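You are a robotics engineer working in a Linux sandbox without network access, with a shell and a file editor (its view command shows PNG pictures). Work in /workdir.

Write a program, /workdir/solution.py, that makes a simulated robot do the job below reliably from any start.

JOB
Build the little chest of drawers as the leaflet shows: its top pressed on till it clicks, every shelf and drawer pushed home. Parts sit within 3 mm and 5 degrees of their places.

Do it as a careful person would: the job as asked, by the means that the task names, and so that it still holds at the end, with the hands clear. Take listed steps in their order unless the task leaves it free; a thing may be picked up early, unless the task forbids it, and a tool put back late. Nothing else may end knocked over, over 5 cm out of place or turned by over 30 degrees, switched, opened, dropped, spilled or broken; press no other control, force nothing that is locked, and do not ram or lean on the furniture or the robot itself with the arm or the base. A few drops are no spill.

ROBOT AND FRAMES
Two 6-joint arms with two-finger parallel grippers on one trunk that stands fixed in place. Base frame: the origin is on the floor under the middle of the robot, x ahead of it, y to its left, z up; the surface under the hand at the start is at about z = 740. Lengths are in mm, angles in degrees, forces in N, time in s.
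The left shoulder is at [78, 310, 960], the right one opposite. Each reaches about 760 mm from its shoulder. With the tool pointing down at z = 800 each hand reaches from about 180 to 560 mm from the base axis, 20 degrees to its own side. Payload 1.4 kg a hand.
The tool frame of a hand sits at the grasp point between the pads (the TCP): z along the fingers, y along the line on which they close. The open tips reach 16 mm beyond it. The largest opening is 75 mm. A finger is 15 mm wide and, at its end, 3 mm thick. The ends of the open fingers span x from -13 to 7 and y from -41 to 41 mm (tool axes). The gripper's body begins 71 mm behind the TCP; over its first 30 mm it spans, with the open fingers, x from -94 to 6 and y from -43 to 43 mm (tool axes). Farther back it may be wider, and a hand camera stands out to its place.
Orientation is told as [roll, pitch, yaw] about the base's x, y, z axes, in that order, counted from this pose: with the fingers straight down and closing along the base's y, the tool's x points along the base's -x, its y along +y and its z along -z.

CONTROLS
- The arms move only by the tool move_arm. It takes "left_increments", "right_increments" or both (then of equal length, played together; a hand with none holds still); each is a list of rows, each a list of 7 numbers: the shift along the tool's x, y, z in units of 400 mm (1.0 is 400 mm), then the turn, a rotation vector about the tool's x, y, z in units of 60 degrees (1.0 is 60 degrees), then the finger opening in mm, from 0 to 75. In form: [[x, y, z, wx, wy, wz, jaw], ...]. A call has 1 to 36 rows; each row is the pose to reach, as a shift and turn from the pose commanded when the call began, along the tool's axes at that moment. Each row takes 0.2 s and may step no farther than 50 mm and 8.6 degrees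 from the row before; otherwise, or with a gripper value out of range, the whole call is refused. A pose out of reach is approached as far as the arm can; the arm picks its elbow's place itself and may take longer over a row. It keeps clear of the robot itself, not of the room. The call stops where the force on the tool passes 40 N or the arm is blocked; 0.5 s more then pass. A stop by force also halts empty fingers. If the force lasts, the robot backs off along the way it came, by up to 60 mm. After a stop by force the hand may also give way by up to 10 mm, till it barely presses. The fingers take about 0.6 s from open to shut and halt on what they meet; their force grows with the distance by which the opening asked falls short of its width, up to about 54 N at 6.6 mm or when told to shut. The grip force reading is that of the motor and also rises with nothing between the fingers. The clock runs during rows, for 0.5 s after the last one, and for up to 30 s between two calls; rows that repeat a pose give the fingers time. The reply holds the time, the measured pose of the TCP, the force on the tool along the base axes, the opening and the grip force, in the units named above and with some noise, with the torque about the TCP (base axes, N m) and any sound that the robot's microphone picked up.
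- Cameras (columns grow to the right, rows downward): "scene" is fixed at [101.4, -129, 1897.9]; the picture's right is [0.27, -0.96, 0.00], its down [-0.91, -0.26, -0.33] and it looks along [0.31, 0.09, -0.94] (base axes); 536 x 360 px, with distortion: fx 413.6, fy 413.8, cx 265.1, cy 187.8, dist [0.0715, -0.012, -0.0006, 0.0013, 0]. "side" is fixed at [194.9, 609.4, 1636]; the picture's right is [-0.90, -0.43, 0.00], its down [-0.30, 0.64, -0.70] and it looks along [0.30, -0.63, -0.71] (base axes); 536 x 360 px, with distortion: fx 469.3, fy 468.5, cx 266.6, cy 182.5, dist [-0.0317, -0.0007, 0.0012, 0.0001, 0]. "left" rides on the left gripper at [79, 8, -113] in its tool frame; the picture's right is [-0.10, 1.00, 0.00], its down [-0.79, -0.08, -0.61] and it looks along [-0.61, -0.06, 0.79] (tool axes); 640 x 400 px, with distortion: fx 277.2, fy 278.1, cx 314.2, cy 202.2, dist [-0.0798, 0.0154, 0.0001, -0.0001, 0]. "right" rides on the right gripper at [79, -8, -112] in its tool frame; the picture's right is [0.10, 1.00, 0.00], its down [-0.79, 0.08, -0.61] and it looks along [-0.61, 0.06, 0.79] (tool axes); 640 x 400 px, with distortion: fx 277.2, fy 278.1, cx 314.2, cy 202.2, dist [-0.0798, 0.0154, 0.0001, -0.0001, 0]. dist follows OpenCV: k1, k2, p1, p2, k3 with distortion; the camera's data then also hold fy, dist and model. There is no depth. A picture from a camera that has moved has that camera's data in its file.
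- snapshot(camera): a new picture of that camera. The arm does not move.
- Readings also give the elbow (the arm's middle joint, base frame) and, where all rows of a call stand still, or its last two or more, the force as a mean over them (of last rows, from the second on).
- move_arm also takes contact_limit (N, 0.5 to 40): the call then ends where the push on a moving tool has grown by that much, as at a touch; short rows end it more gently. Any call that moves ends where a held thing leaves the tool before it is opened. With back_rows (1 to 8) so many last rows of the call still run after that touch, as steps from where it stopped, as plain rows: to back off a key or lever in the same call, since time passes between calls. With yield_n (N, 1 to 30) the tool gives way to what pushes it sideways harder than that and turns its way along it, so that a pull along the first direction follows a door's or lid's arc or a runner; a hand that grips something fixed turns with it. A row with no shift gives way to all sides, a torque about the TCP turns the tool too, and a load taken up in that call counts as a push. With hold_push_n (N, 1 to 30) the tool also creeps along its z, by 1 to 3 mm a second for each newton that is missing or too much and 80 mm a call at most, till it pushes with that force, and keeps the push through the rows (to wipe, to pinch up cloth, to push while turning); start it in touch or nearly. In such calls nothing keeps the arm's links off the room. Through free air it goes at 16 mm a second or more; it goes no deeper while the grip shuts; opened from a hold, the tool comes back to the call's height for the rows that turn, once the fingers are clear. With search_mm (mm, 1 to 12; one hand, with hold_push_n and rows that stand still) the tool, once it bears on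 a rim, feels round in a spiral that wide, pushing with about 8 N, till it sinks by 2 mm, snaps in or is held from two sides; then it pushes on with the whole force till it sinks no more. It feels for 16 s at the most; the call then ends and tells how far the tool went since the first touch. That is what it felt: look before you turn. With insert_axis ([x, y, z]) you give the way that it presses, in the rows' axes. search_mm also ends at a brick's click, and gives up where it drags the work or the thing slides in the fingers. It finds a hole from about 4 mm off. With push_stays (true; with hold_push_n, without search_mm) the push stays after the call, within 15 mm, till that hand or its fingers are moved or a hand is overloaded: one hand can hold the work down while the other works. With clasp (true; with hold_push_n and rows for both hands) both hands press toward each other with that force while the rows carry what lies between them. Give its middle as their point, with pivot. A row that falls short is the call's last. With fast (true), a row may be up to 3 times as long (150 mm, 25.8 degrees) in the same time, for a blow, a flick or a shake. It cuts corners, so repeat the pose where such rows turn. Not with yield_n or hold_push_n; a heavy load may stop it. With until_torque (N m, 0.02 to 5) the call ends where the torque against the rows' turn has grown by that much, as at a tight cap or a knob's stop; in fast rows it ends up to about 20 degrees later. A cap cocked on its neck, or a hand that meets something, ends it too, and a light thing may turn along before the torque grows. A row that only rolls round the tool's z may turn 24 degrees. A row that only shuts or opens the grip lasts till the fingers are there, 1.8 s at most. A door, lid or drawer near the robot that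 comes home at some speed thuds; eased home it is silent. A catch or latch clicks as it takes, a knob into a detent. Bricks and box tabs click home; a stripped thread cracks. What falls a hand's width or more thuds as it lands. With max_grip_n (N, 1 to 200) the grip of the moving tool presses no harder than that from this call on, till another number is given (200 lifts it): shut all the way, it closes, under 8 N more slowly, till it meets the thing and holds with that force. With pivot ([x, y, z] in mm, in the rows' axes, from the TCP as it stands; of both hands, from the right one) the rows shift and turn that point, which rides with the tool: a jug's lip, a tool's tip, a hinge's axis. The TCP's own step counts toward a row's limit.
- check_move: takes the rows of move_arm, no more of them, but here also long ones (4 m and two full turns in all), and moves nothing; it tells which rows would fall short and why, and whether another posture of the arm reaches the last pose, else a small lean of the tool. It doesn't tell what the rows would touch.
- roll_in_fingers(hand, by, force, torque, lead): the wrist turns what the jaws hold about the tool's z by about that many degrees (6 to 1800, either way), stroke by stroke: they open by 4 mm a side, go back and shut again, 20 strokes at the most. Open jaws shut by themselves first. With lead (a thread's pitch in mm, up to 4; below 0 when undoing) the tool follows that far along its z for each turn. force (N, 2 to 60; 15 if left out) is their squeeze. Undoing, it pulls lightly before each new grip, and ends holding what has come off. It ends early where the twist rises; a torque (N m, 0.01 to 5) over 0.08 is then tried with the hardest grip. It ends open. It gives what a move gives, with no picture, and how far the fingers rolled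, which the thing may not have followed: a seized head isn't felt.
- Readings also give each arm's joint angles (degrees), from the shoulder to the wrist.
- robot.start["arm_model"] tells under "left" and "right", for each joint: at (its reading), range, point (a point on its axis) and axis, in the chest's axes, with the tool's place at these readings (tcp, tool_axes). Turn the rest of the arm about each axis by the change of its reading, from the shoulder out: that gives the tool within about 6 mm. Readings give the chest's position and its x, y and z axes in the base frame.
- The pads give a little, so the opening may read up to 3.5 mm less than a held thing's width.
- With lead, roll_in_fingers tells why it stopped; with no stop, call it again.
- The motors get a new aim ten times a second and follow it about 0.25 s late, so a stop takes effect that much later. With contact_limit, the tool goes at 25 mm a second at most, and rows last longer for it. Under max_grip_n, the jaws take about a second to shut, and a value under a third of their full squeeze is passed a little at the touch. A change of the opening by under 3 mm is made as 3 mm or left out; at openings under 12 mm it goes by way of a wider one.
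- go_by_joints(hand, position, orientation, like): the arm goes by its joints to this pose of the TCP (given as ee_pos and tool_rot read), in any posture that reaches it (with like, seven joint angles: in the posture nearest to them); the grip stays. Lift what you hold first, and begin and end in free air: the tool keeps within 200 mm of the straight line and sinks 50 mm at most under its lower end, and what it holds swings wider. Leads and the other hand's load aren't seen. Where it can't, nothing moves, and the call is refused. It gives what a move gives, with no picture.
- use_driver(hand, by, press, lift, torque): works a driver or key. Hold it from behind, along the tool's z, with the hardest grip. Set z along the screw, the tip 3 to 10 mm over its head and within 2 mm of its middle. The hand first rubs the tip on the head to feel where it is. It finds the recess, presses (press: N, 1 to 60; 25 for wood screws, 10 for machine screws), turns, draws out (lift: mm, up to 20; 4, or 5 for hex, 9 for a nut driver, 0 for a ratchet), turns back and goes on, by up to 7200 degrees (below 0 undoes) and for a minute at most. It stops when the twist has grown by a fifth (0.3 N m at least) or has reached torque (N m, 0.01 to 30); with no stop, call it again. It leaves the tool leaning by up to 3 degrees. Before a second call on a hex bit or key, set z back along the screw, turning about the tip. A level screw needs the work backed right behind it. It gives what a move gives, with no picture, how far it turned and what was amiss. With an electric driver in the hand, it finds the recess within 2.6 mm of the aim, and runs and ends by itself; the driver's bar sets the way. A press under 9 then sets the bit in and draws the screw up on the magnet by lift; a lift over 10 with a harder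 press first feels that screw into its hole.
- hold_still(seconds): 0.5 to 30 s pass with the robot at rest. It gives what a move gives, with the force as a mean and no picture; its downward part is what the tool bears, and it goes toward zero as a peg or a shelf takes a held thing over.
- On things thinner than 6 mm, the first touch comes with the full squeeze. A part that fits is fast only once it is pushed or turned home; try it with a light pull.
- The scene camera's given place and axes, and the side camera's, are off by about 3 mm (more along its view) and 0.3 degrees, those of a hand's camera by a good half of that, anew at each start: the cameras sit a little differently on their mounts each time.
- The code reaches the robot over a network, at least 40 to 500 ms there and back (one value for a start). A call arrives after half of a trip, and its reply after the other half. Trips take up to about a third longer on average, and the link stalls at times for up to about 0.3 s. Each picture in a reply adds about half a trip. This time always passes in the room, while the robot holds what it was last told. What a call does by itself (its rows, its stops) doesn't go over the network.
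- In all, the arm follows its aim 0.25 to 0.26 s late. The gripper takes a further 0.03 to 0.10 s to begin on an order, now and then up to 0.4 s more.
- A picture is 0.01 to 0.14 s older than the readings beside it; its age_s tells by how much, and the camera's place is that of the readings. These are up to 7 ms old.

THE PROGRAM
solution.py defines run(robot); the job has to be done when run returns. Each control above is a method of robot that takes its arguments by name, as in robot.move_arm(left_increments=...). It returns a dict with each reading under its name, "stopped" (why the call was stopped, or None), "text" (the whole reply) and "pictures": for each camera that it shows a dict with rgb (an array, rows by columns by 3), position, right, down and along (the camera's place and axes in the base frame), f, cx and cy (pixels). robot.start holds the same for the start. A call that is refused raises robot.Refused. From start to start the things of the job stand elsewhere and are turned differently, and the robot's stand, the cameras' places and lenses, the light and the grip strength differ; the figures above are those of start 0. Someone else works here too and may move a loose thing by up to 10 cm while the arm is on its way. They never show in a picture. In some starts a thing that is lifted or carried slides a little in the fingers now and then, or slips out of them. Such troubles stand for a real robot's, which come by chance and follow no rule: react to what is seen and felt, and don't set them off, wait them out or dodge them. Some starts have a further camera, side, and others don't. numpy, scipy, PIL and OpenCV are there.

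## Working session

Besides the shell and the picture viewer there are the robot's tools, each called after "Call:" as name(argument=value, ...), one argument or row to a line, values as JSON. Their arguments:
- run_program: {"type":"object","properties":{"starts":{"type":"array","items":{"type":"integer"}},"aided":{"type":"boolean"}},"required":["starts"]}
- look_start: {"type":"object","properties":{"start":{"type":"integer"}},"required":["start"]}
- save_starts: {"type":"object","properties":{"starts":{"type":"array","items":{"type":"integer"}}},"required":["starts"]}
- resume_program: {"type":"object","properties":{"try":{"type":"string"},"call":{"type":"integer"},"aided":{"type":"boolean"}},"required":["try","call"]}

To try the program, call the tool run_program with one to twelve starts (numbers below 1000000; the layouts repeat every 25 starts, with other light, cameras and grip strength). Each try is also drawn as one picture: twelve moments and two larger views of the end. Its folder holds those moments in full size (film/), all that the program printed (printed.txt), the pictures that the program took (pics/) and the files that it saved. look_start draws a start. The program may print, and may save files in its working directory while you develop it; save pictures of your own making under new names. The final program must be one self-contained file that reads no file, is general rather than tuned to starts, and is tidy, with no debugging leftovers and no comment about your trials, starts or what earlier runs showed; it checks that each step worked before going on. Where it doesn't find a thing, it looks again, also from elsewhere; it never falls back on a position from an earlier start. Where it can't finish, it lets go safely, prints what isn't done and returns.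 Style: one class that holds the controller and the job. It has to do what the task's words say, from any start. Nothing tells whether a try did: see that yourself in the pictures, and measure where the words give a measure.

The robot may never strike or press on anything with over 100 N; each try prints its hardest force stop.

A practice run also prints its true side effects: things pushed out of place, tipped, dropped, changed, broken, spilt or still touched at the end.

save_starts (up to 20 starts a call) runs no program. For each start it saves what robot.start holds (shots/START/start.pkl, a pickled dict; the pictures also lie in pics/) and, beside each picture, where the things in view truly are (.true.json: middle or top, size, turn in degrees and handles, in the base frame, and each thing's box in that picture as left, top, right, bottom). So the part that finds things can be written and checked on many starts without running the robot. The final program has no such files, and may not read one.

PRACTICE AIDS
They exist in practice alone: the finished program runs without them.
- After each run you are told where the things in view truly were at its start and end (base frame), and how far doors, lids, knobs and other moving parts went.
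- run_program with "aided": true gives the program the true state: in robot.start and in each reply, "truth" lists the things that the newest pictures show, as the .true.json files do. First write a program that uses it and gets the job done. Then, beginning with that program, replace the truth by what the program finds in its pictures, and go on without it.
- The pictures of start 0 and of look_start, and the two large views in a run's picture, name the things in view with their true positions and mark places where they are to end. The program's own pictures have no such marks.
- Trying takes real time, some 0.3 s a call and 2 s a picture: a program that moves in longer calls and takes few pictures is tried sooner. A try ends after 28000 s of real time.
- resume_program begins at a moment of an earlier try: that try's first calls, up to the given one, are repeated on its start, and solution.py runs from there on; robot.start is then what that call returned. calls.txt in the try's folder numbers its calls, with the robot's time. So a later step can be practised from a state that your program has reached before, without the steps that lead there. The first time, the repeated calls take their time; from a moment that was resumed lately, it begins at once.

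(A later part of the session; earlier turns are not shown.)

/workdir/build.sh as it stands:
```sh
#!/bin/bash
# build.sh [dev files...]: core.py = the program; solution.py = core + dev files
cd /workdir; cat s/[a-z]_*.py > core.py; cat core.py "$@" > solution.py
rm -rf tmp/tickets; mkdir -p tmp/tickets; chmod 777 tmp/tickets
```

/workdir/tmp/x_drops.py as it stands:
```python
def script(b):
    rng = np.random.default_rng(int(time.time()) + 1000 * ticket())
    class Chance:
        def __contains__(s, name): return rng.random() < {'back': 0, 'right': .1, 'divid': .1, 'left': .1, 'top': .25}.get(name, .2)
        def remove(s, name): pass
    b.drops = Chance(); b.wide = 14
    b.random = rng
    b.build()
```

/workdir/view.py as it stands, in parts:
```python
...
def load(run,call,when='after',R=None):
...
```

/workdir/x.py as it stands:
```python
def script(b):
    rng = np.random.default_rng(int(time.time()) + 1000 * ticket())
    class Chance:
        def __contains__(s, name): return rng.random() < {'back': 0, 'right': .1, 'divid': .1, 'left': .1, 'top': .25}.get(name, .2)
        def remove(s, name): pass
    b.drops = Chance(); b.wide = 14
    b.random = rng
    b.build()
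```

Call:
run_program(
  starts=[2126,2128,2131,2133,2135,2136,2138,2139,2143,2146],
  aided=true,
)

```text
start 2126: the program crashed; ended at 5 s after 5 calls; force stops 0; side effects: none; picture: runs/032_start2126/film.png
truly, at the start (base frame, mm): chest side middle [556.0, 278.0, 833.0], turned -90.0 degrees; chest divider middle [550.0, 234.0, 833.0], turned -90.0 degrees; chest side middle [556.0, 190.0, 833.0], turned -90.0 degrees; chest back panel middle [550.0, 317.0, 820.0], turned 0.0 degrees; chest shelf middle [375.0, 300.0, 761.0], turned -90.0 degrees; chest shelf middle [375.0, 214.0, 761.0], turned -90.0 degrees; chest shelf middle [375.0, 128.0, 761.0], turned -90.0 degrees; chest shelf middle [375.0, 42.0, 761.0], turned -90.0 degrees; blue screw drawer middle [304.0, -359.0, 768.0], turned 165.0 degrees; blue screw drawer middle [542.0, -260.0, 768.0], turned -90.0 degrees; yellow screw drawer middle [373.0, -141.0, 768.0], turned -104.0 degrees; yellow screw drawer middle [523.0, -501.0, 768.0], turned 157.0 degrees; red screw drawer middle [568.0, -357.0, 768.0], turned -75.0 degrees; red screw drawer middle [407.0, -281.0, 768.0], turned 175.0 degrees; chest top middle [545.0, 77.0, 771.0], turned 0.0 degrees; hinge box middle [360.0, -735.0, 748.0], turned -6.0 degrees
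truly, at the end (base frame, mm): chest side middle [556.0, 278.0, 833.0], turned -90.0 degrees; chest divider middle [550.0, 234.0, 833.0], turned -90.0 degrees; chest side middle [556.0, 190.0, 833.0], turned -90.0 degrees; chest back panel middle [550.0, 317.0, 820.0], turned 0.0 degrees; chest shelf middle [375.0, 300.0, 761.0], turned -90.0 degrees; chest shelf middle [375.0, 214.0, 761.0], turned -90.0 degrees; chest shelf middle [375.0, 128.0, 761.0], turned -90.0 degrees; chest shelf middle [375.0, 42.0, 761.0], turned -90.0 degrees; blue screw drawer middle [304.0, -359.0, 768.0], turned 165.0 degrees; blue screw drawer middle [542.0, -260.0, 768.0], turned -90.0 degrees; yellow screw drawer middle [373.0, -141.0, 768.0], turned -104.0 degrees; yellow screw drawer middle [523.0, -501.0, 768.0], turned 157.0 degrees; red screw drawer middle [568.0, -357.0, 768.0], turned -75.0 degrees; red screw drawer middle [407.0, -281.0, 768.0], turned 175.0 degrees; chest top middle [545.0, 77.0, 771.0], turned 0.0 degrees; hinge box middle [360.0, -735.0, 748.0], turned -6.0 degrees
AttributeError: Can't get local object 'script.<locals>.Chance'
Traceback (most recent call last):
  File "solution.py", line 2320, in run
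    b.checkpoint('end'); b.report()
    ~~~~~~~~~~~~^^^^^^^
  File "solution.py", line 2309, in checkpoint
    s.before = None; open('ck_%s_%d.pkl' % (name, s.robot.calls), 'wb').write(s.pack()); s.say('CHECKPOINT', name, 'real %.0f wait %.0f cpu %.0f' % (time.time() - s.t0, s.robot.wait, time.process_time()))
                                                                              ~~~~~~^^
  File "solution.py", line 2205, in pack
    raw = pickle.dumps(d)
AttributeError: Can't get local object 'script.<locals>.Chance'

start 2128: the program crashed; ended at 7 s after 5 calls; force stops 0; side effects: none; picture: runs/032_start2128/film.png
truly, at the start (base frame, mm): chest side middle [556.0, 278.0, 833.0], turned -90.0 degrees; chest divider middle [550.0, 234.0, 833.0], turned -90.0 degrees; chest side middle [556.0, 190.0, 833.0], turned -90.0 degrees; chest back panel middle [550.0, 317.0, 820.0], turned 0.0 degrees; chest shelf middle [375.0, 300.0, 761.0], turned -90.0 degrees; chest shelf middle [375.0, 214.0, 761.0], turned -90.0 degrees; chest shelf middle [375.0, 128.0, 761.0], turned -90.0 degrees; chest shelf middle [375.0, 42.0, 761.0], turned -90.0 degrees; blue screw drawer middle [383.0, -430.0, 768.0], turned -90.0 degrees; blue screw drawer middle [590.0, -281.0, 768.0], turned 108.0 degrees; yellow screw drawer middle [349.0, -501.0, 768.0], turned 91.0 degrees; yellow screw drawer middle [514.0, -478.0, 768.0], turned 174.0 degrees; red screw drawer middle [343.0, -217.0, 768.0], turned 179.0 degrees; red screw drawer middle [629.0, -458.0, 768.0], turned -87.0 degrees; chest top middle [545.0, 77.0, 771.0], turned 0.0 degrees; hinge box middle [360.0, -735.0, 748.0], turned -6.0 degrees
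truly, at the end (base frame, mm): chest side middle [556.0, 278.0, 833.0], turned -90.0 degrees; chest divider middle [550.0, 234.0, 833.0], turned -90.0 degrees; chest side middle [556.0, 190.0, 833.0], turned -90.0 degrees; chest back panel middle [550.0, 317.0, 820.0], turned 0.0 degrees; chest shelf middle [375.0, 300.0, 761.0], turned -90.0 degrees; chest shelf middle [375.0, 214.0, 761.0], turned -90.0 degrees; chest shelf middle [375.0, 128.0, 761.0], turned -90.0 degrees; chest shelf middle [375.0, 42.0, 761.0], turned -90.0 degrees; blue screw drawer middle [383.0, -430.0, 768.0], turned -90.0 degrees; blue screw drawer middle [590.0, -281.0, 768.0], turned 108.0 degrees; yellow screw drawer middle [349.0, -501.0, 768.0], turned 91.0 degrees; yellow screw drawer middle [514.0, -478.0, 768.0], turned 174.0 degrees; red screw drawer middle [343.0, -217.0, 768.0], turned 179.0 degrees; red screw drawer middle [629.0, -458.0, 768.0], turned -87.0 degrees; chest top middle [545.0, 77.0, 771.0], turned 0.0 degrees; hinge box middle [360.0, -735.0, 748.0], turned -6.0 degrees
AttributeError: Can't get local object 'script.<locals>.Chance'
Traceback (most recent call last):
  File "solution.py", line 2320, in run
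    b.checkpoint('end'); b.report()
    ~~~~~~~~~~~~^^^^^^^
  File "solution.py", line 2309, in checkpoint
    s.before = None; open('ck_%s_%d.pkl' % (name, s.robot.calls), 'wb').write(s.pack()); s.say('CHECKPOINT', name, 'real %.0f wait %.0f cpu %.0f' % (time.time() - s.t0, s.robot.wait, time.process_time()))
                                                                              ~~~~~~^^
  File "solution.py", line 2205, in pack
    raw = pickle.dumps(d)
AttributeError: Can't get local object 'script.<locals>.Chance'

start 2131: the program crashed; ended at 8 s after 5 calls; force stops 0; side effects: none; picture: runs/032_start2131/film.png
truly, at the start (base frame, mm): chest side middle [556.0, 278.0, 833.0], turned -90.0 degrees; chest divider middle [550.0, 234.0, 833.0], turned -90.0 degrees; chest side middle [556.0, 190.0, 833.0], turned -90.0 degrees; chest back panel middle [550.0, 317.0, 820.0], turned 0.0 degrees; chest shelf middle [375.0, 300.0, 761.0], turned -90.0 degrees; chest shelf middle [375.0, 214.0, 761.0], turned -90.0 degrees; chest shelf middle [375.0, 128.0, 761.0], turned -90.0 degrees; chest shelf middle [375.0, 42.0, 761.0], turned -90.0 degrees; blue screw drawer middle [373.0, -495.0, 768.0], turned -66.0 degrees; blue screw drawer middle [542.0, -260.0, 768.0], turned -90.0 degrees; yellow screw drawer middle [371.0, -150.0, 768.0], turned -80.0 degrees; yellow screw drawer middle [578.0, -454.0, 768.0], turned 125.0 degrees; red screw drawer middle [543.0, -345.0, 768.0], turned -90.0 degrees; red screw drawer middle [390.0, -302.0, 768.0], turned 50.0 degrees; chest top middle [545.0, 77.0, 771.0], turned 0.0 degrees; chest parts board middle [465.0, -100.0, 755.0], turned -90.0 degrees
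truly, at the end (base frame, mm): chest side middle [556.0, 278.0, 833.0], turned -90.0 degrees; chest divider middle [550.0, 234.0, 833.0], turned -90.0 degrees; chest side middle [556.0, 190.0, 833.0], turned -90.0 degrees; chest back panel middle [550.0, 317.0, 820.0], turned 0.0 degrees; chest shelf middle [375.0, 300.0, 761.0], turned -90.0 degrees; chest shelf middle [375.0, 214.0, 761.0], turned -90.0 degrees; chest shelf middle [375.0, 128.0, 761.0], turned -90.0 degrees; chest shelf middle [375.0, 42.0, 761.0], turned -90.0 degrees; blue screw drawer middle [373.0, -495.0, 768.0], turned -66.0 degrees; blue screw drawer middle [542.0, -260.0, 768.0], turned -90.0 degrees; yellow screw drawer middle [371.0, -150.0, 768.0], turned -80.0 degrees; yellow screw drawer middle [578.0, -454.0, 768.0], turned 125.0 degrees; red screw drawer middle [543.0, -345.0, 768.0], turned -90.0 degrees; red screw drawer middle [390.0, -302.0, 768.0], turned 50.0 degrees; chest top middle [545.0, 77.0, 771.0], turned 0.0 degrees; hinge box middle [360.0, -735.0, 748.0], turned -6.0 degrees
AttributeError: Can't get local object 'script.<locals>.Chance'
Traceback (most recent call last):
  File "solution.py", line 2320, in run
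    b.checkpoint('end'); b.report()
    ~~~~~~~~~~~~^^^^^^^
  File "solution.py", line 2309, in checkpoint
    s.before = None; open('ck_%s_%d.pkl' % (name, s.robot.calls), 'wb').write(s.pack()); s.say('CHECKPOINT', name, 'real %.0f wait %.0f cpu %.0f' % (time.time() - s.t0, s.robot.wait, time.process_time()))
                                                                              ~~~~~~^^
  File "solution.py", line 2205, in pack
    raw = pickle.dumps(d)
AttributeError: Can't get local object 'script.<locals>.Chance'

start 2133: the program crashed; ended at 8 s after 5 calls; force stops 0; side effects: none; picture: runs/032_start2133/film.png
truly, at the start (base frame, mm): chest side middle [556.0, 178.0, 833.0], turned -90.0 degrees; chest divider middle [550.0, 134.0, 833.0], turned -90.0 degrees; chest side middle [556.0, 90.0, 833.0], turned -90.0 degrees; chest back panel middle [550.0, 217.0, 820.0], turned 0.0 degrees; chest shelf middle [375.0, 200.0, 761.0], turned -90.0 degrees; chest shelf middle [375.0, 114.0, 761.0], turned -90.0 degrees; chest shelf middle [375.0, 28.0, 761.0], turned -90.0 degrees; chest shelf middle [375.0, -58.0, 761.0], turned -90.0 degrees; blue screw drawer middle [339.0, -333.0, 768.0], turned -72.0 degrees; blue screw drawer middle [542.0, -360.0, 768.0], turned -90.0 degrees; yellow screw drawer middle [336.0, -178.0, 768.0], turned -94.0 degrees; yellow screw drawer middle [520.0, -602.0, 768.0], turned -147.0 degrees; red screw drawer middle [378.0, -615.0, 768.0], turned -73.0 degrees; red screw drawer middle [383.0, -445.0, 768.0], turned -90.0 degrees; chest top middle [545.0, -23.0, 771.0], turned 0.0 degrees; chest parts board middle [465.0, -200.0, 755.0], turned -90.0 degrees
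truly, at the end (base frame, mm): chest side middle [556.0, 178.0, 833.0], turned -90.0 degrees; chest divider middle [550.0, 134.0, 833.0], turned -90.0 degrees; chest side middle [556.0, 90.0, 833.0], turned -90.0 degrees; chest back panel middle [550.0, 217.0, 820.0], turned 0.0 degrees; chest shelf middle [375.0, 200.0, 761.0], turned -90.0 degrees; chest shelf middle [375.0, 114.0, 761.0], turned -90.0 degrees; chest shelf middle [375.0, 28.0, 761.0], turned -90.0 degrees; chest shelf middle [375.0, -58.0, 761.0], turned -90.0 degrees; blue screw drawer middle [339.0, -333.0, 768.0], turned -72.0 degrees; blue screw drawer middle [542.0, -360.0, 768.0], turned -90.0 degrees; yellow screw drawer middle [336.0, -178.0, 768.0], turned -94.0 degrees; yellow screw drawer middle [520.0, -602.0, 768.0], turned -147.0 degrees; red screw drawer middle [378.0, -615.0, 768.0], turned -73.0 degrees; red screw drawer middle [383.0, -445.0, 768.0], turned -90.0 degrees; chest top middle [545.0, -23.0, 771.0], turned 0.0 degrees
AttributeError: Can't get local object 'script.<locals>.Chance'
Traceback (most recent call last):
  File "solution.py", line 2320, in run
    b.checkpoint('end'); b.report()
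    ~~~~~~~~~~~~^^^^^^^
  File "solution.py", line 2309, in checkpoint
    s.before = None; open('ck_%s_%d.pkl' % (name, s.robot.calls), 'wb').write(s.pack()); s.say('CHECKPOINT', name, 'real %.0f wait %.0f cpu %.0f' % (time.time() - s.t0, s.robot.wait, time.process_time()))
                                                                              ~~~~~~^^
  File "solution.py", line 2205, in pack
    raw = pickle.dumps(d)
AttributeError: Can't get local object 'script.<locals>.Chance'

start 2135: the program crashed; ended at 8 s after 5 calls; force stops 0; side effects: none; picture: runs/032_start2135/film.png
truly, at the start (base frame, mm): chest side middle [506.0, 328.0, 833.0], turned -90.0 degrees; chest divider middle [500.0, 284.0, 833.0], turned -90.0 degrees; chest side middle [506.0, 240.0, 833.0], turned -90.0 degrees; chest back panel middle [500.0, 367.0, 820.0], turned 0.0 degrees; chest shelf middle [325.0, 350.0, 761.0], turned -90.0 degrees; chest shelf middle [325.0, 264.0, 761.0], turned -90.0 degrees; chest shelf middle [325.0, 178.0, 761.0], turned -90.0 degrees; chest shelf middle [325.0, 92.0, 761.0], turned -90.0 degrees; blue screw drawer middle [344.0, -460.0, 768.0], turned 33.0 degrees; blue screw drawer middle [492.0, -210.0, 768.0], turned -90.0 degrees; yellow screw drawer middle [319.0, -163.0, 768.0], turned 17.0 degrees; yellow screw drawer middle [564.0, -418.0, 768.0], turned -41.0 degrees; red screw drawer middle [493.0, -295.0, 768.0], turned -90.0 degrees; red screw drawer middle [323.0, -295.0, 768.0], turned -102.0 degrees; chest top middle [495.0, 127.0, 771.0], turned 0.0 degrees; chest plinth middle [480.0, -60.0, 761.0], turned -90.0 degrees
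truly, at the end (base frame, mm): chest side middle [506.0, 328.0, 833.0], turned -90.0 degrees; chest divider middle [500.0, 284.0, 833.0], turned -90.0 degrees; chest side middle [506.0, 240.0, 833.0], turned -90.0 degrees; chest back panel middle [500.0, 367.0, 820.0], turned 0.0 degrees; chest shelf middle [325.0, 350.0, 761.0], turned -90.0 degrees; chest shelf middle [325.0, 264.0, 761.0], turned -90.0 degrees; chest shelf middle [325.0, 178.0, 761.0], turned -90.0 degrees; chest shelf middle [325.0, 92.0, 761.0], turned -90.0 degrees; blue screw drawer middle [344.0, -460.0, 768.0], turned 33.0 degrees; blue screw drawer middle [492.0, -210.0, 768.0], turned -90.0 degrees; yellow screw drawer middle [319.0, -163.0, 768.0], turned 17.0 degrees; yellow screw drawer middle [564.0, -418.0, 768.0], turned -41.0 degrees; red screw drawer middle [493.0, -295.0, 768.0], turned -90.0 degrees; red screw drawer middle [323.0, -295.0, 768.0], turned -102.0 degrees; chest top middle [495.0, 127.0, 771.0], turned 0.0 degrees; hinge box middle [310.0, -685.0, 748.0], turned -6.0 degrees
AttributeError: Can't get local object 'script.<locals>.Chance'
Traceback (most recent call last):
  File "solution.py", line 2320, in run
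    b.checkpoint('end'); b.report()
    ~~~~~~~~~~~~^^^^^^^
  File "solution.py", line 2309, in checkpoint
    s.before = None; open('ck_%s_%d.pkl' % (name, s.robot.calls), 'wb').write(s.pack()); s.say('CHECKPOINT', name, 'real %.0f wait %.0f cpu %.0f' % (time.time() - s.t0, s.robot.wait, time.process_time()))
                                                                              ~~~~~~^^
  File "solution.py", line 2205, in pack
    raw = pickle.dumps(d)
AttributeError: Can't get local object 'script.<locals>.Chance'

start 2136: the program crashed; ended at 9 s after 5 calls; force stops 0; side effects: none; picture: runs/032_start2136/film.png
truly, at the start (base frame, mm): chest side middle [556.0, 278.0, 833.0], turned -90.0 degrees; chest divider middle [550.0, 234.0, 833.0], turned -90.0 degrees; chest side middle [556.0, 190.0, 833.0], turned -90.0 degrees; chest back panel middle [550.0, 317.0, 820.0], turned 0.0 degrees; chest shelf middle [375.0, 300.0, 761.0], turned -90.0 degrees; chest shelf middle [375.0, 214.0, 761.0], turned -90.0 degrees; chest shelf middle [375.0, 128.0, 761.0], turned -90.0 degrees; chest shelf middle [375.0, 42.0, 761.0], turned -90.0 degrees; blue screw drawer middle [364.0, -351.0, 768.0], turned 71.0 degrees; blue screw drawer middle [542.0, -260.0, 768.0], turned -90.0 degrees; yellow screw drawer middle [371.0, -157.0, 768.0], turned 37.0 degrees; yellow screw drawer middle [515.0, -454.0, 768.0], turned -153.0 degrees; red screw drawer middle [543.0, -345.0, 768.0], turned -90.0 degrees; red screw drawer middle [352.0, -512.0, 768.0], turned 93.0 degrees; chest top middle [545.0, 77.0, 771.0], turned 0.0 degrees; chest parts board middle [465.0, -100.0, 755.0], turned -90.0 degrees
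truly, at the end (base frame, mm): chest side middle [556.0, 278.0, 833.0], turned -90.0 degrees; chest divider middle [550.0, 234.0, 833.0], turned -90.0 degrees; chest side middle [556.0, 190.0, 833.0], turned -90.0 degrees; chest back panel middle [550.0, 317.0, 820.0], turned 0.0 degrees; chest shelf middle [375.0, 300.0, 761.0], turned -90.0 degrees; chest shelf middle [375.0, 214.0, 761.0], turned -90.0 degrees; chest shelf middle [375.0, 128.0, 761.0], turned -90.0 degrees; chest shelf middle [375.0, 42.0, 761.0], turned -90.0 degrees; blue screw drawer middle [364.0, -351.0, 768.0], turned 71.0 degrees; blue screw drawer middle [542.0, -260.0, 768.0], turned -90.0 degrees; yellow screw drawer middle [371.0, -157.0, 768.0], turned 37.0 degrees; yellow screw drawer middle [515.0, -454.0, 768.0], turned -153.0 degrees; red screw drawer middle [543.0, -345.0, 768.0], turned -90.0 degrees; red screw drawer middle [352.0, -512.0, 768.0], turned 93.0 degrees; chest top middle [545.0, 77.0, 771.0], turned 0.0 degrees; hinge box middle [360.0, -735.0, 748.0], turned -6.0 degrees
AttributeError: Can't get local object 'script.<locals>.Chance'
Traceback (most recent call last):
  File "solution.py", line 2320, in run
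    b.checkpoint('end'); b.report()
    ~~~~~~~~~~~~^^^^^^^
  File "solution.py", line 2309, in checkpoint
    s.before = None; open('ck_%s_%d.pkl' % (name, s.robot.calls), 'wb').write(s.pack()); s.say('CHECKPOINT', name, 'real %.0f wait %.0f cpu %.0f' % (time.time() - s.t0, s.robot.wait, time.process_time()))
                                                                              ~~~~~~^^
  File "solution.py", line 2205, in pack
    raw = pickle.dumps(d)
AttributeError: Can't get local object 'script.<locals>.Chance'

start 2138: the program crashed; ended at 7 s after 5 calls; force stops 0; side effects: none; picture: runs/032_start2138/film.png
truly, at the start (base frame, mm): chest side middle [556.0, 178.0, 833.0], turned -90.0 degrees; chest divider middle [550.0, 134.0, 833.0], turned -90.0 degrees; chest side middle [556.0, 90.0, 833.0], turned -90.0 degrees; chest back panel middle [550.0, 217.0, 820.0], turned 0.0 degrees; chest shelf middle [375.0, 200.0, 761.0], turned -90.0 degrees; chest shelf middle [375.0, 114.0, 761.0], turned -90.0 degrees; chest shelf middle [375.0, 28.0, 761.0], turned -90.0 degrees; chest shelf middle [375.0, -58.0, 761.0], turned -90.0 degrees; blue screw drawer middle [323.0, -558.0, 768.0], turned -141.0 degrees; blue screw drawer middle [542.0, -360.0, 768.0], turned -90.0 degrees; yellow screw drawer middle [353.0, -193.0, 768.0], turned 49.0 degrees; yellow screw drawer middle [554.0, -606.0, 768.0], turned -21.0 degrees; red screw drawer middle [543.0, -445.0, 768.0], turned -90.0 degrees; red screw drawer middle [383.0, -445.0, 768.0], turned -90.0 degrees; chest top middle [545.0, -23.0, 771.0], turned 0.0 degrees; hinge box middle [360.0, -835.0, 748.0], turned -6.0 degrees
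truly, at the end (base frame, mm): chest side middle [556.0, 178.0, 833.0], turned -90.0 degrees; chest divider middle [550.0, 134.0, 833.0], turned -90.0 degrees; chest side middle [556.0, 90.0, 833.0], turned -90.0 degrees; chest back panel middle [550.0, 217.0, 820.0], turned 0.0 degrees; chest shelf middle [375.0, 200.0, 761.0], turned -90.0 degrees; chest shelf middle [375.0, 114.0, 761.0], turned -90.0 degrees; chest shelf middle [375.0, 28.0, 761.0], turned -90.0 degrees; chest shelf middle [375.0, -58.0, 761.0], turned -90.0 degrees; blue screw drawer middle [323.0, -558.0, 768.0], turned -141.0 degrees; blue screw drawer middle [542.0, -360.0, 768.0], turned -90.0 degrees; yellow screw drawer middle [353.0, -193.0, 768.0], turned 49.0 degrees; yellow screw drawer middle [554.0, -606.0, 768.0], turned -21.0 degrees; red screw drawer middle [543.0, -445.0, 768.0], turned -90.0 degrees; red screw drawer middle [383.0, -445.0, 768.0], turned -90.0 degrees; chest top middle [545.0, -23.0, 771.0], turned 0.0 degrees
AttributeError: Can't get local object 'script.<locals>.Chance'
Traceback (most recent call last):
  File "solution.py", line 2320, in run
    b.checkpoint('end'); b.report()
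    ~~~~~~~~~~~~^^^^^^^
  File "solution.py", line 2309, in checkpoint
    s.before = None; open('ck_%s_%d.pkl' % (name, s.robot.calls), 'wb').write(s.pack()); s.say('CHECKPOINT', name, 'real %.0f wait %.0f cpu %.0f' % (time.time() - s.t0, s.robot.wait, time.process_time()))
                                                                              ~~~~~~^^
  File "solution.py", line 2205, in pack
    raw = pickle.dumps(d)
AttributeError: Can't get local object 'script.<locals>.Chance'

start 2139: the program crashed; ended at 9 s after 5 calls; force stops 0; side effects: none; picture: runs/032_start2139/film.png
truly, at the start (base frame, mm): chest side middle [556.0, 178.0, 833.0], turned -90.0 degrees; chest divider middle [550.0, 134.0, 833.0], turned -90.0 degrees; chest side middle [556.0, 90.0, 833.0], turned -90.0 degrees; chest back panel middle [550.0, 217.0, 820.0], turned 0.0 degrees; chest shelf middle [375.0, 200.0, 761.0], turned -90.0 degrees; chest shelf middle [375.0, 114.0, 761.0], turned -90.0 degrees; chest shelf middle [375.0, 28.0, 761.0], turned -90.0 degrees; chest shelf middle [375.0, -58.0, 761.0], turned -90.0 degrees; blue screw drawer middle [389.0, -576.0, 768.0], turned -69.0 degrees; blue screw drawer middle [355.0, -179.0, 768.0], turned -6.0 degrees; yellow screw drawer middle [364.0, -337.0, 768.0], turned 170.0 degrees; yellow screw drawer middle [542.0, -560.0, 768.0], turned -36.0 degrees; red screw drawer middle [556.0, -363.0, 768.0], turned 61.0 degrees; red screw drawer middle [383.0, -445.0, 768.0], turned -90.0 degrees; chest top middle [545.0, -23.0, 771.0], turned 0.0 degrees; chest parts board middle [465.0, -200.0, 755.0], turned -90.0 degrees
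truly, at the end (base frame, mm): chest side middle [556.0, 178.0, 833.0], turned -90.0 degrees; chest divider middle [550.0, 134.0, 833.0], turned -90.0 degrees; chest side middle [556.0, 90.0, 833.0], turned -90.0 degrees; chest back panel middle [550.0, 217.0, 820.0], turned 0.0 degrees; chest shelf middle [375.0, 200.0, 761.0], turned -90.0 degrees; chest shelf middle [375.0, 114.0, 761.0], turned -90.0 degrees; chest shelf middle [375.0, 28.0, 761.0], turned -90.0 degrees; chest shelf middle [375.0, -58.0, 761.0], turned -90.0 degrees; blue screw drawer middle [389.0, -576.0, 768.0], turned -69.0 degrees; blue screw drawer middle [355.0, -179.0, 768.0], turned -6.0 degrees; yellow screw drawer middle [364.0, -337.0, 768.0], turned 170.0 degrees; yellow screw drawer middle [542.0, -560.0, 768.0], turned -36.0 degrees; red screw drawer middle [556.0, -363.0, 768.0], turned 61.0 degrees; red screw drawer middle [383.0, -445.0, 768.0], turned -90.0 degrees; chest top middle [545.0, -23.0, 771.0], turned 0.0 degrees
AttributeError: Can't get local object 'script.<locals>.Chance'
Traceback (most recent call last):
  File "solution.py", line 2320, in run
    b.checkpoint('end'); b.report()
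    ~~~~~~~~~~~~^^^^^^^
  File "solution.py", line 2309, in checkpoint
    s.before = None; open('ck_%s_%d.pkl' % (name, s.robot.calls), 'wb').write(s.pack()); s.say('CHECKPOINT', name, 'real %.0f wait %.0f cpu %.0f' % (time.time() - s.t0, s.robot.wait, time.process_time()))
                                                                              ~~~~~~^^
  File "solution.py", line 2205, in pack
    raw = pickle.dumps(d)
AttributeError: Can't get local object 'script.<locals>.Chance'

start 2143: the program crashed; ended at 9 s after 5 calls; force stops 0; side effects: none; picture: runs/032_start2143/film.png
truly, at the start (base frame, mm): chest side middle [506.0, 328.0, 833.0], turned -90.0 degrees; chest divider middle [500.0, 284.0, 833.0], turned -90.0 degrees; chest side middle [506.0, 240.0, 833.0], turned -90.0 degrees; chest back panel middle [500.0, 367.0, 820.0], turned 0.0 degrees; chest shelf middle [325.0, 350.0, 761.0], turned -90.0 degrees; chest shelf middle [325.0, 264.0, 761.0], turned -90.0 degrees; chest shelf middle [325.0, 178.0, 761.0], turned -90.0 degrees; chest shelf middle [325.0, 92.0, 761.0], turned -90.0 degrees; blue screw drawer middle [341.0, -430.0, 768.0], turned 9.0 degrees; blue screw drawer middle [493.0, -210.0, 768.0], turned -90.0 degrees; yellow screw drawer middle [278.0, -188.0, 768.0], turned 146.0 degrees; yellow screw drawer middle [538.0, -417.0, 768.0], turned 17.0 degrees; red screw drawer middle [493.0, -295.0, 768.0], turned -90.0 degrees; red screw drawer middle [238.0, -366.0, 766.0], turned -4.0 degrees; chest top middle [495.0, 127.0, 771.0], turned 0.0 degrees; chest parts board middle [415.0, -50.0, 755.0], turned -90.0 degrees
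truly, at the end (base frame, mm): chest side middle [506.0, 328.0, 833.0], turned -90.0 degrees; chest divider middle [500.0, 284.0, 833.0], turned -90.0 degrees; chest side middle [506.0, 240.0, 833.0], turned -90.0 degrees; chest back panel middle [500.0, 367.0, 820.0], turned 0.0 degrees; chest shelf middle [325.0, 350.0, 761.0], turned -90.0 degrees; chest shelf middle [325.0, 264.0, 761.0], turned -90.0 degrees; chest shelf middle [325.0, 178.0, 761.0], turned -90.0 degrees; chest shelf middle [325.0, 92.0, 761.0], turned -90.0 degrees; blue screw drawer middle [341.0, -430.0, 768.0], turned 9.0 degrees; blue screw drawer middle [493.0, -210.0, 768.0], turned -90.0 degrees; yellow screw drawer middle [278.0, -188.0, 768.0], turned 146.0 degrees; yellow screw drawer middle [538.0, -417.0, 768.0], turned 17.0 degrees; red screw drawer middle [493.0, -295.0, 768.0], turned -90.0 degrees; red screw drawer middle [238.0, -366.0, 766.0], turned -4.0 degrees; chest top middle [495.0, 127.0, 771.0], turned 0.0 degrees; hinge box middle [310.0, -685.0, 748.0], turned -6.0 degrees
AttributeError: Can't get local object 'script.<locals>.Chance'
Traceback (most recent call last):
  File "solution.py", line 2320, in run
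    b.checkpoint('end'); b.report()
    ~~~~~~~~~~~~^^^^^^^
  File "solution.py", line 2309, in checkpoint
    s.before = None; open('ck_%s_%d.pkl' % (name, s.robot.calls), 'wb').write(s.pack()); s.say('CHECKPOINT', name, 'real %.0f wait %.0f cpu %.0f' % (time.time() - s.t0, s.robot.wait, time.process_time()))
                                                                              ~~~~~~^^
  File "solution.py", line 2205, in pack
    raw = pickle.dumps(d)
AttributeError: Can't get local object 'script.<locals>.Chance'

start 2146: the program crashed; ended at 6 s after 5 calls; force stops 0; side effects: none; picture: runs/032_start2146/film.png
truly, at the start (base frame, mm): chest side middle [506.0, 278.0, 833.0], turned -90.0 degrees; chest divider middle [500.0, 234.0, 833.0], turned -90.0 degrees; chest side middle [506.0, 190.0, 833.0], turned -90.0 degrees; chest back panel middle [500.0, 317.0, 820.0], turned 0.0 degrees; chest shelf middle [325.0, 300.0, 761.0], turned -90.0 degrees; chest shelf middle [325.0, 214.0, 761.0], turned -90.0 degrees; chest shelf middle [325.0, 128.0, 761.0], turned -90.0 degrees; chest shelf middle [325.0, 42.0, 761.0], turned -90.0 degrees; blue screw drawer middle [267.0, -489.0, 768.0], turned 158.0 degrees; blue screw drawer middle [492.0, -260.0, 768.0], turned -90.0 degrees; yellow screw drawer middle [300.0, -264.0, 768.0], turned -176.0 degrees; yellow screw drawer middle [511.0, -458.0, 768.0], turned -95.0 degrees; red screw drawer middle [493.0, -345.0, 768.0], turned -90.0 degrees; red screw drawer middle [376.0, -441.0, 768.0], turned 3.0 degrees; chest top middle [495.0, 77.0, 771.0], turned 0.0 degrees; hinge box middle [310.0, -735.0, 748.0], turned -6.0 degrees
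truly, at the end (base frame, mm): chest side middle [506.0, 278.0, 833.0], turned -90.0 degrees; chest divider middle [500.0, 234.0, 833.0], turned -90.0 degrees; chest side middle [506.0, 190.0, 833.0], turned -90.0 degrees; chest back panel middle [500.0, 317.0, 820.0], turned 0.0 degrees; chest shelf middle [325.0, 300.0, 761.0], turned -90.0 degrees; chest shelf middle [325.0, 214.0, 761.0], turned -90.0 degrees; chest shelf middle [325.0, 128.0, 761.0], turned -90.0 degrees; chest shelf middle [325.0, 42.0, 761.0], turned -90.0 degrees; blue screw drawer middle [267.0, -489.0, 768.0], turned 158.0 degrees; blue screw drawer middle [492.0, -260.0, 768.0], turned -90.0 degrees; yellow screw drawer middle [300.0, -264.0, 768.0], turned -176.0 degrees; yellow screw drawer middle [511.0, -458.0, 768.0], turned -95.0 degrees; red screw drawer middle [493.0, -345.0, 768.0], turned -90.0 degrees; red screw drawer middle [376.0, -441.0, 768.0], turned 3.0 degrees; chest top middle [495.0, 77.0, 771.0], turned 0.0 degrees; hinge box middle [310.0, -735.0, 748.0], turned -6.0 degrees
AttributeError: Can't get local object 'script.<locals>.Chance'
Traceback (most recent call last):
  File "solution.py", line 2320, in run
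    b.checkpoint('end'); b.report()
    ~~~~~~~~~~~~^^^^^^^
  File "solution.py", line 2309, in checkpoint
    s.before = None; open('ck_%s_%d.pkl' % (name, s.robot.calls), 'wb').write(s.pack()); s.say('CHECKPOINT', name, 'real %.0f wait %.0f cpu %.0f' % (time.time() - s.t0, s.robot.wait, time.process_time()))
                                                                              ~~~~~~^^
  File "solution.py", line 2205, in pack
    raw = pickle.dumps(d)
AttributeError: Can't get local object 'script.<locals>.Chance'
```

```bash
cd /workdir && sed -i 's/b.drops = Chance(); b.wide = 14/Dev.drops = Chance(); b.wide = 14/' tmp/x_drops.py; cp tmp/x_drops.py x.py; ./build.sh dev.py x.py; cat > tmp/smoke.py <<'EOF'
# runs solution.py against a crude kinematic stand-in until the first hand picture; catches harness bugs
import runpy,pickle,os,sys,numpy as np
os.makedirs('/workdir/tmp/smoke',exist_ok=True); os.chdir('/workdir/tmp/smoke')
st=pickle.load(open('/workdir/shots/0/start.pkl','rb'))
class Done(BaseException): pass
class R:
    start=st; Refused=KeyError; n=0
    def snapshot(s,camera):
        if camera!='scene': raise Done
        return dict(st,pictures={camera:st['pictures'][camera]})
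    def move_arm(s,**k): s.n+=1; raise Done
    go_by_joints=move_arm
g=runpy.run_path('/workdir/solution.py'); g=g['run'].__globals__
g['ChestBuilder'].park=lambda s,a:None
try: g['run'](R())
except Done: print('smoke ok')
EOF
python tmp/smoke.py; rm -rf runs/032_*; rm -rf tmp/tickets/*
```

```text
smoke ok
```

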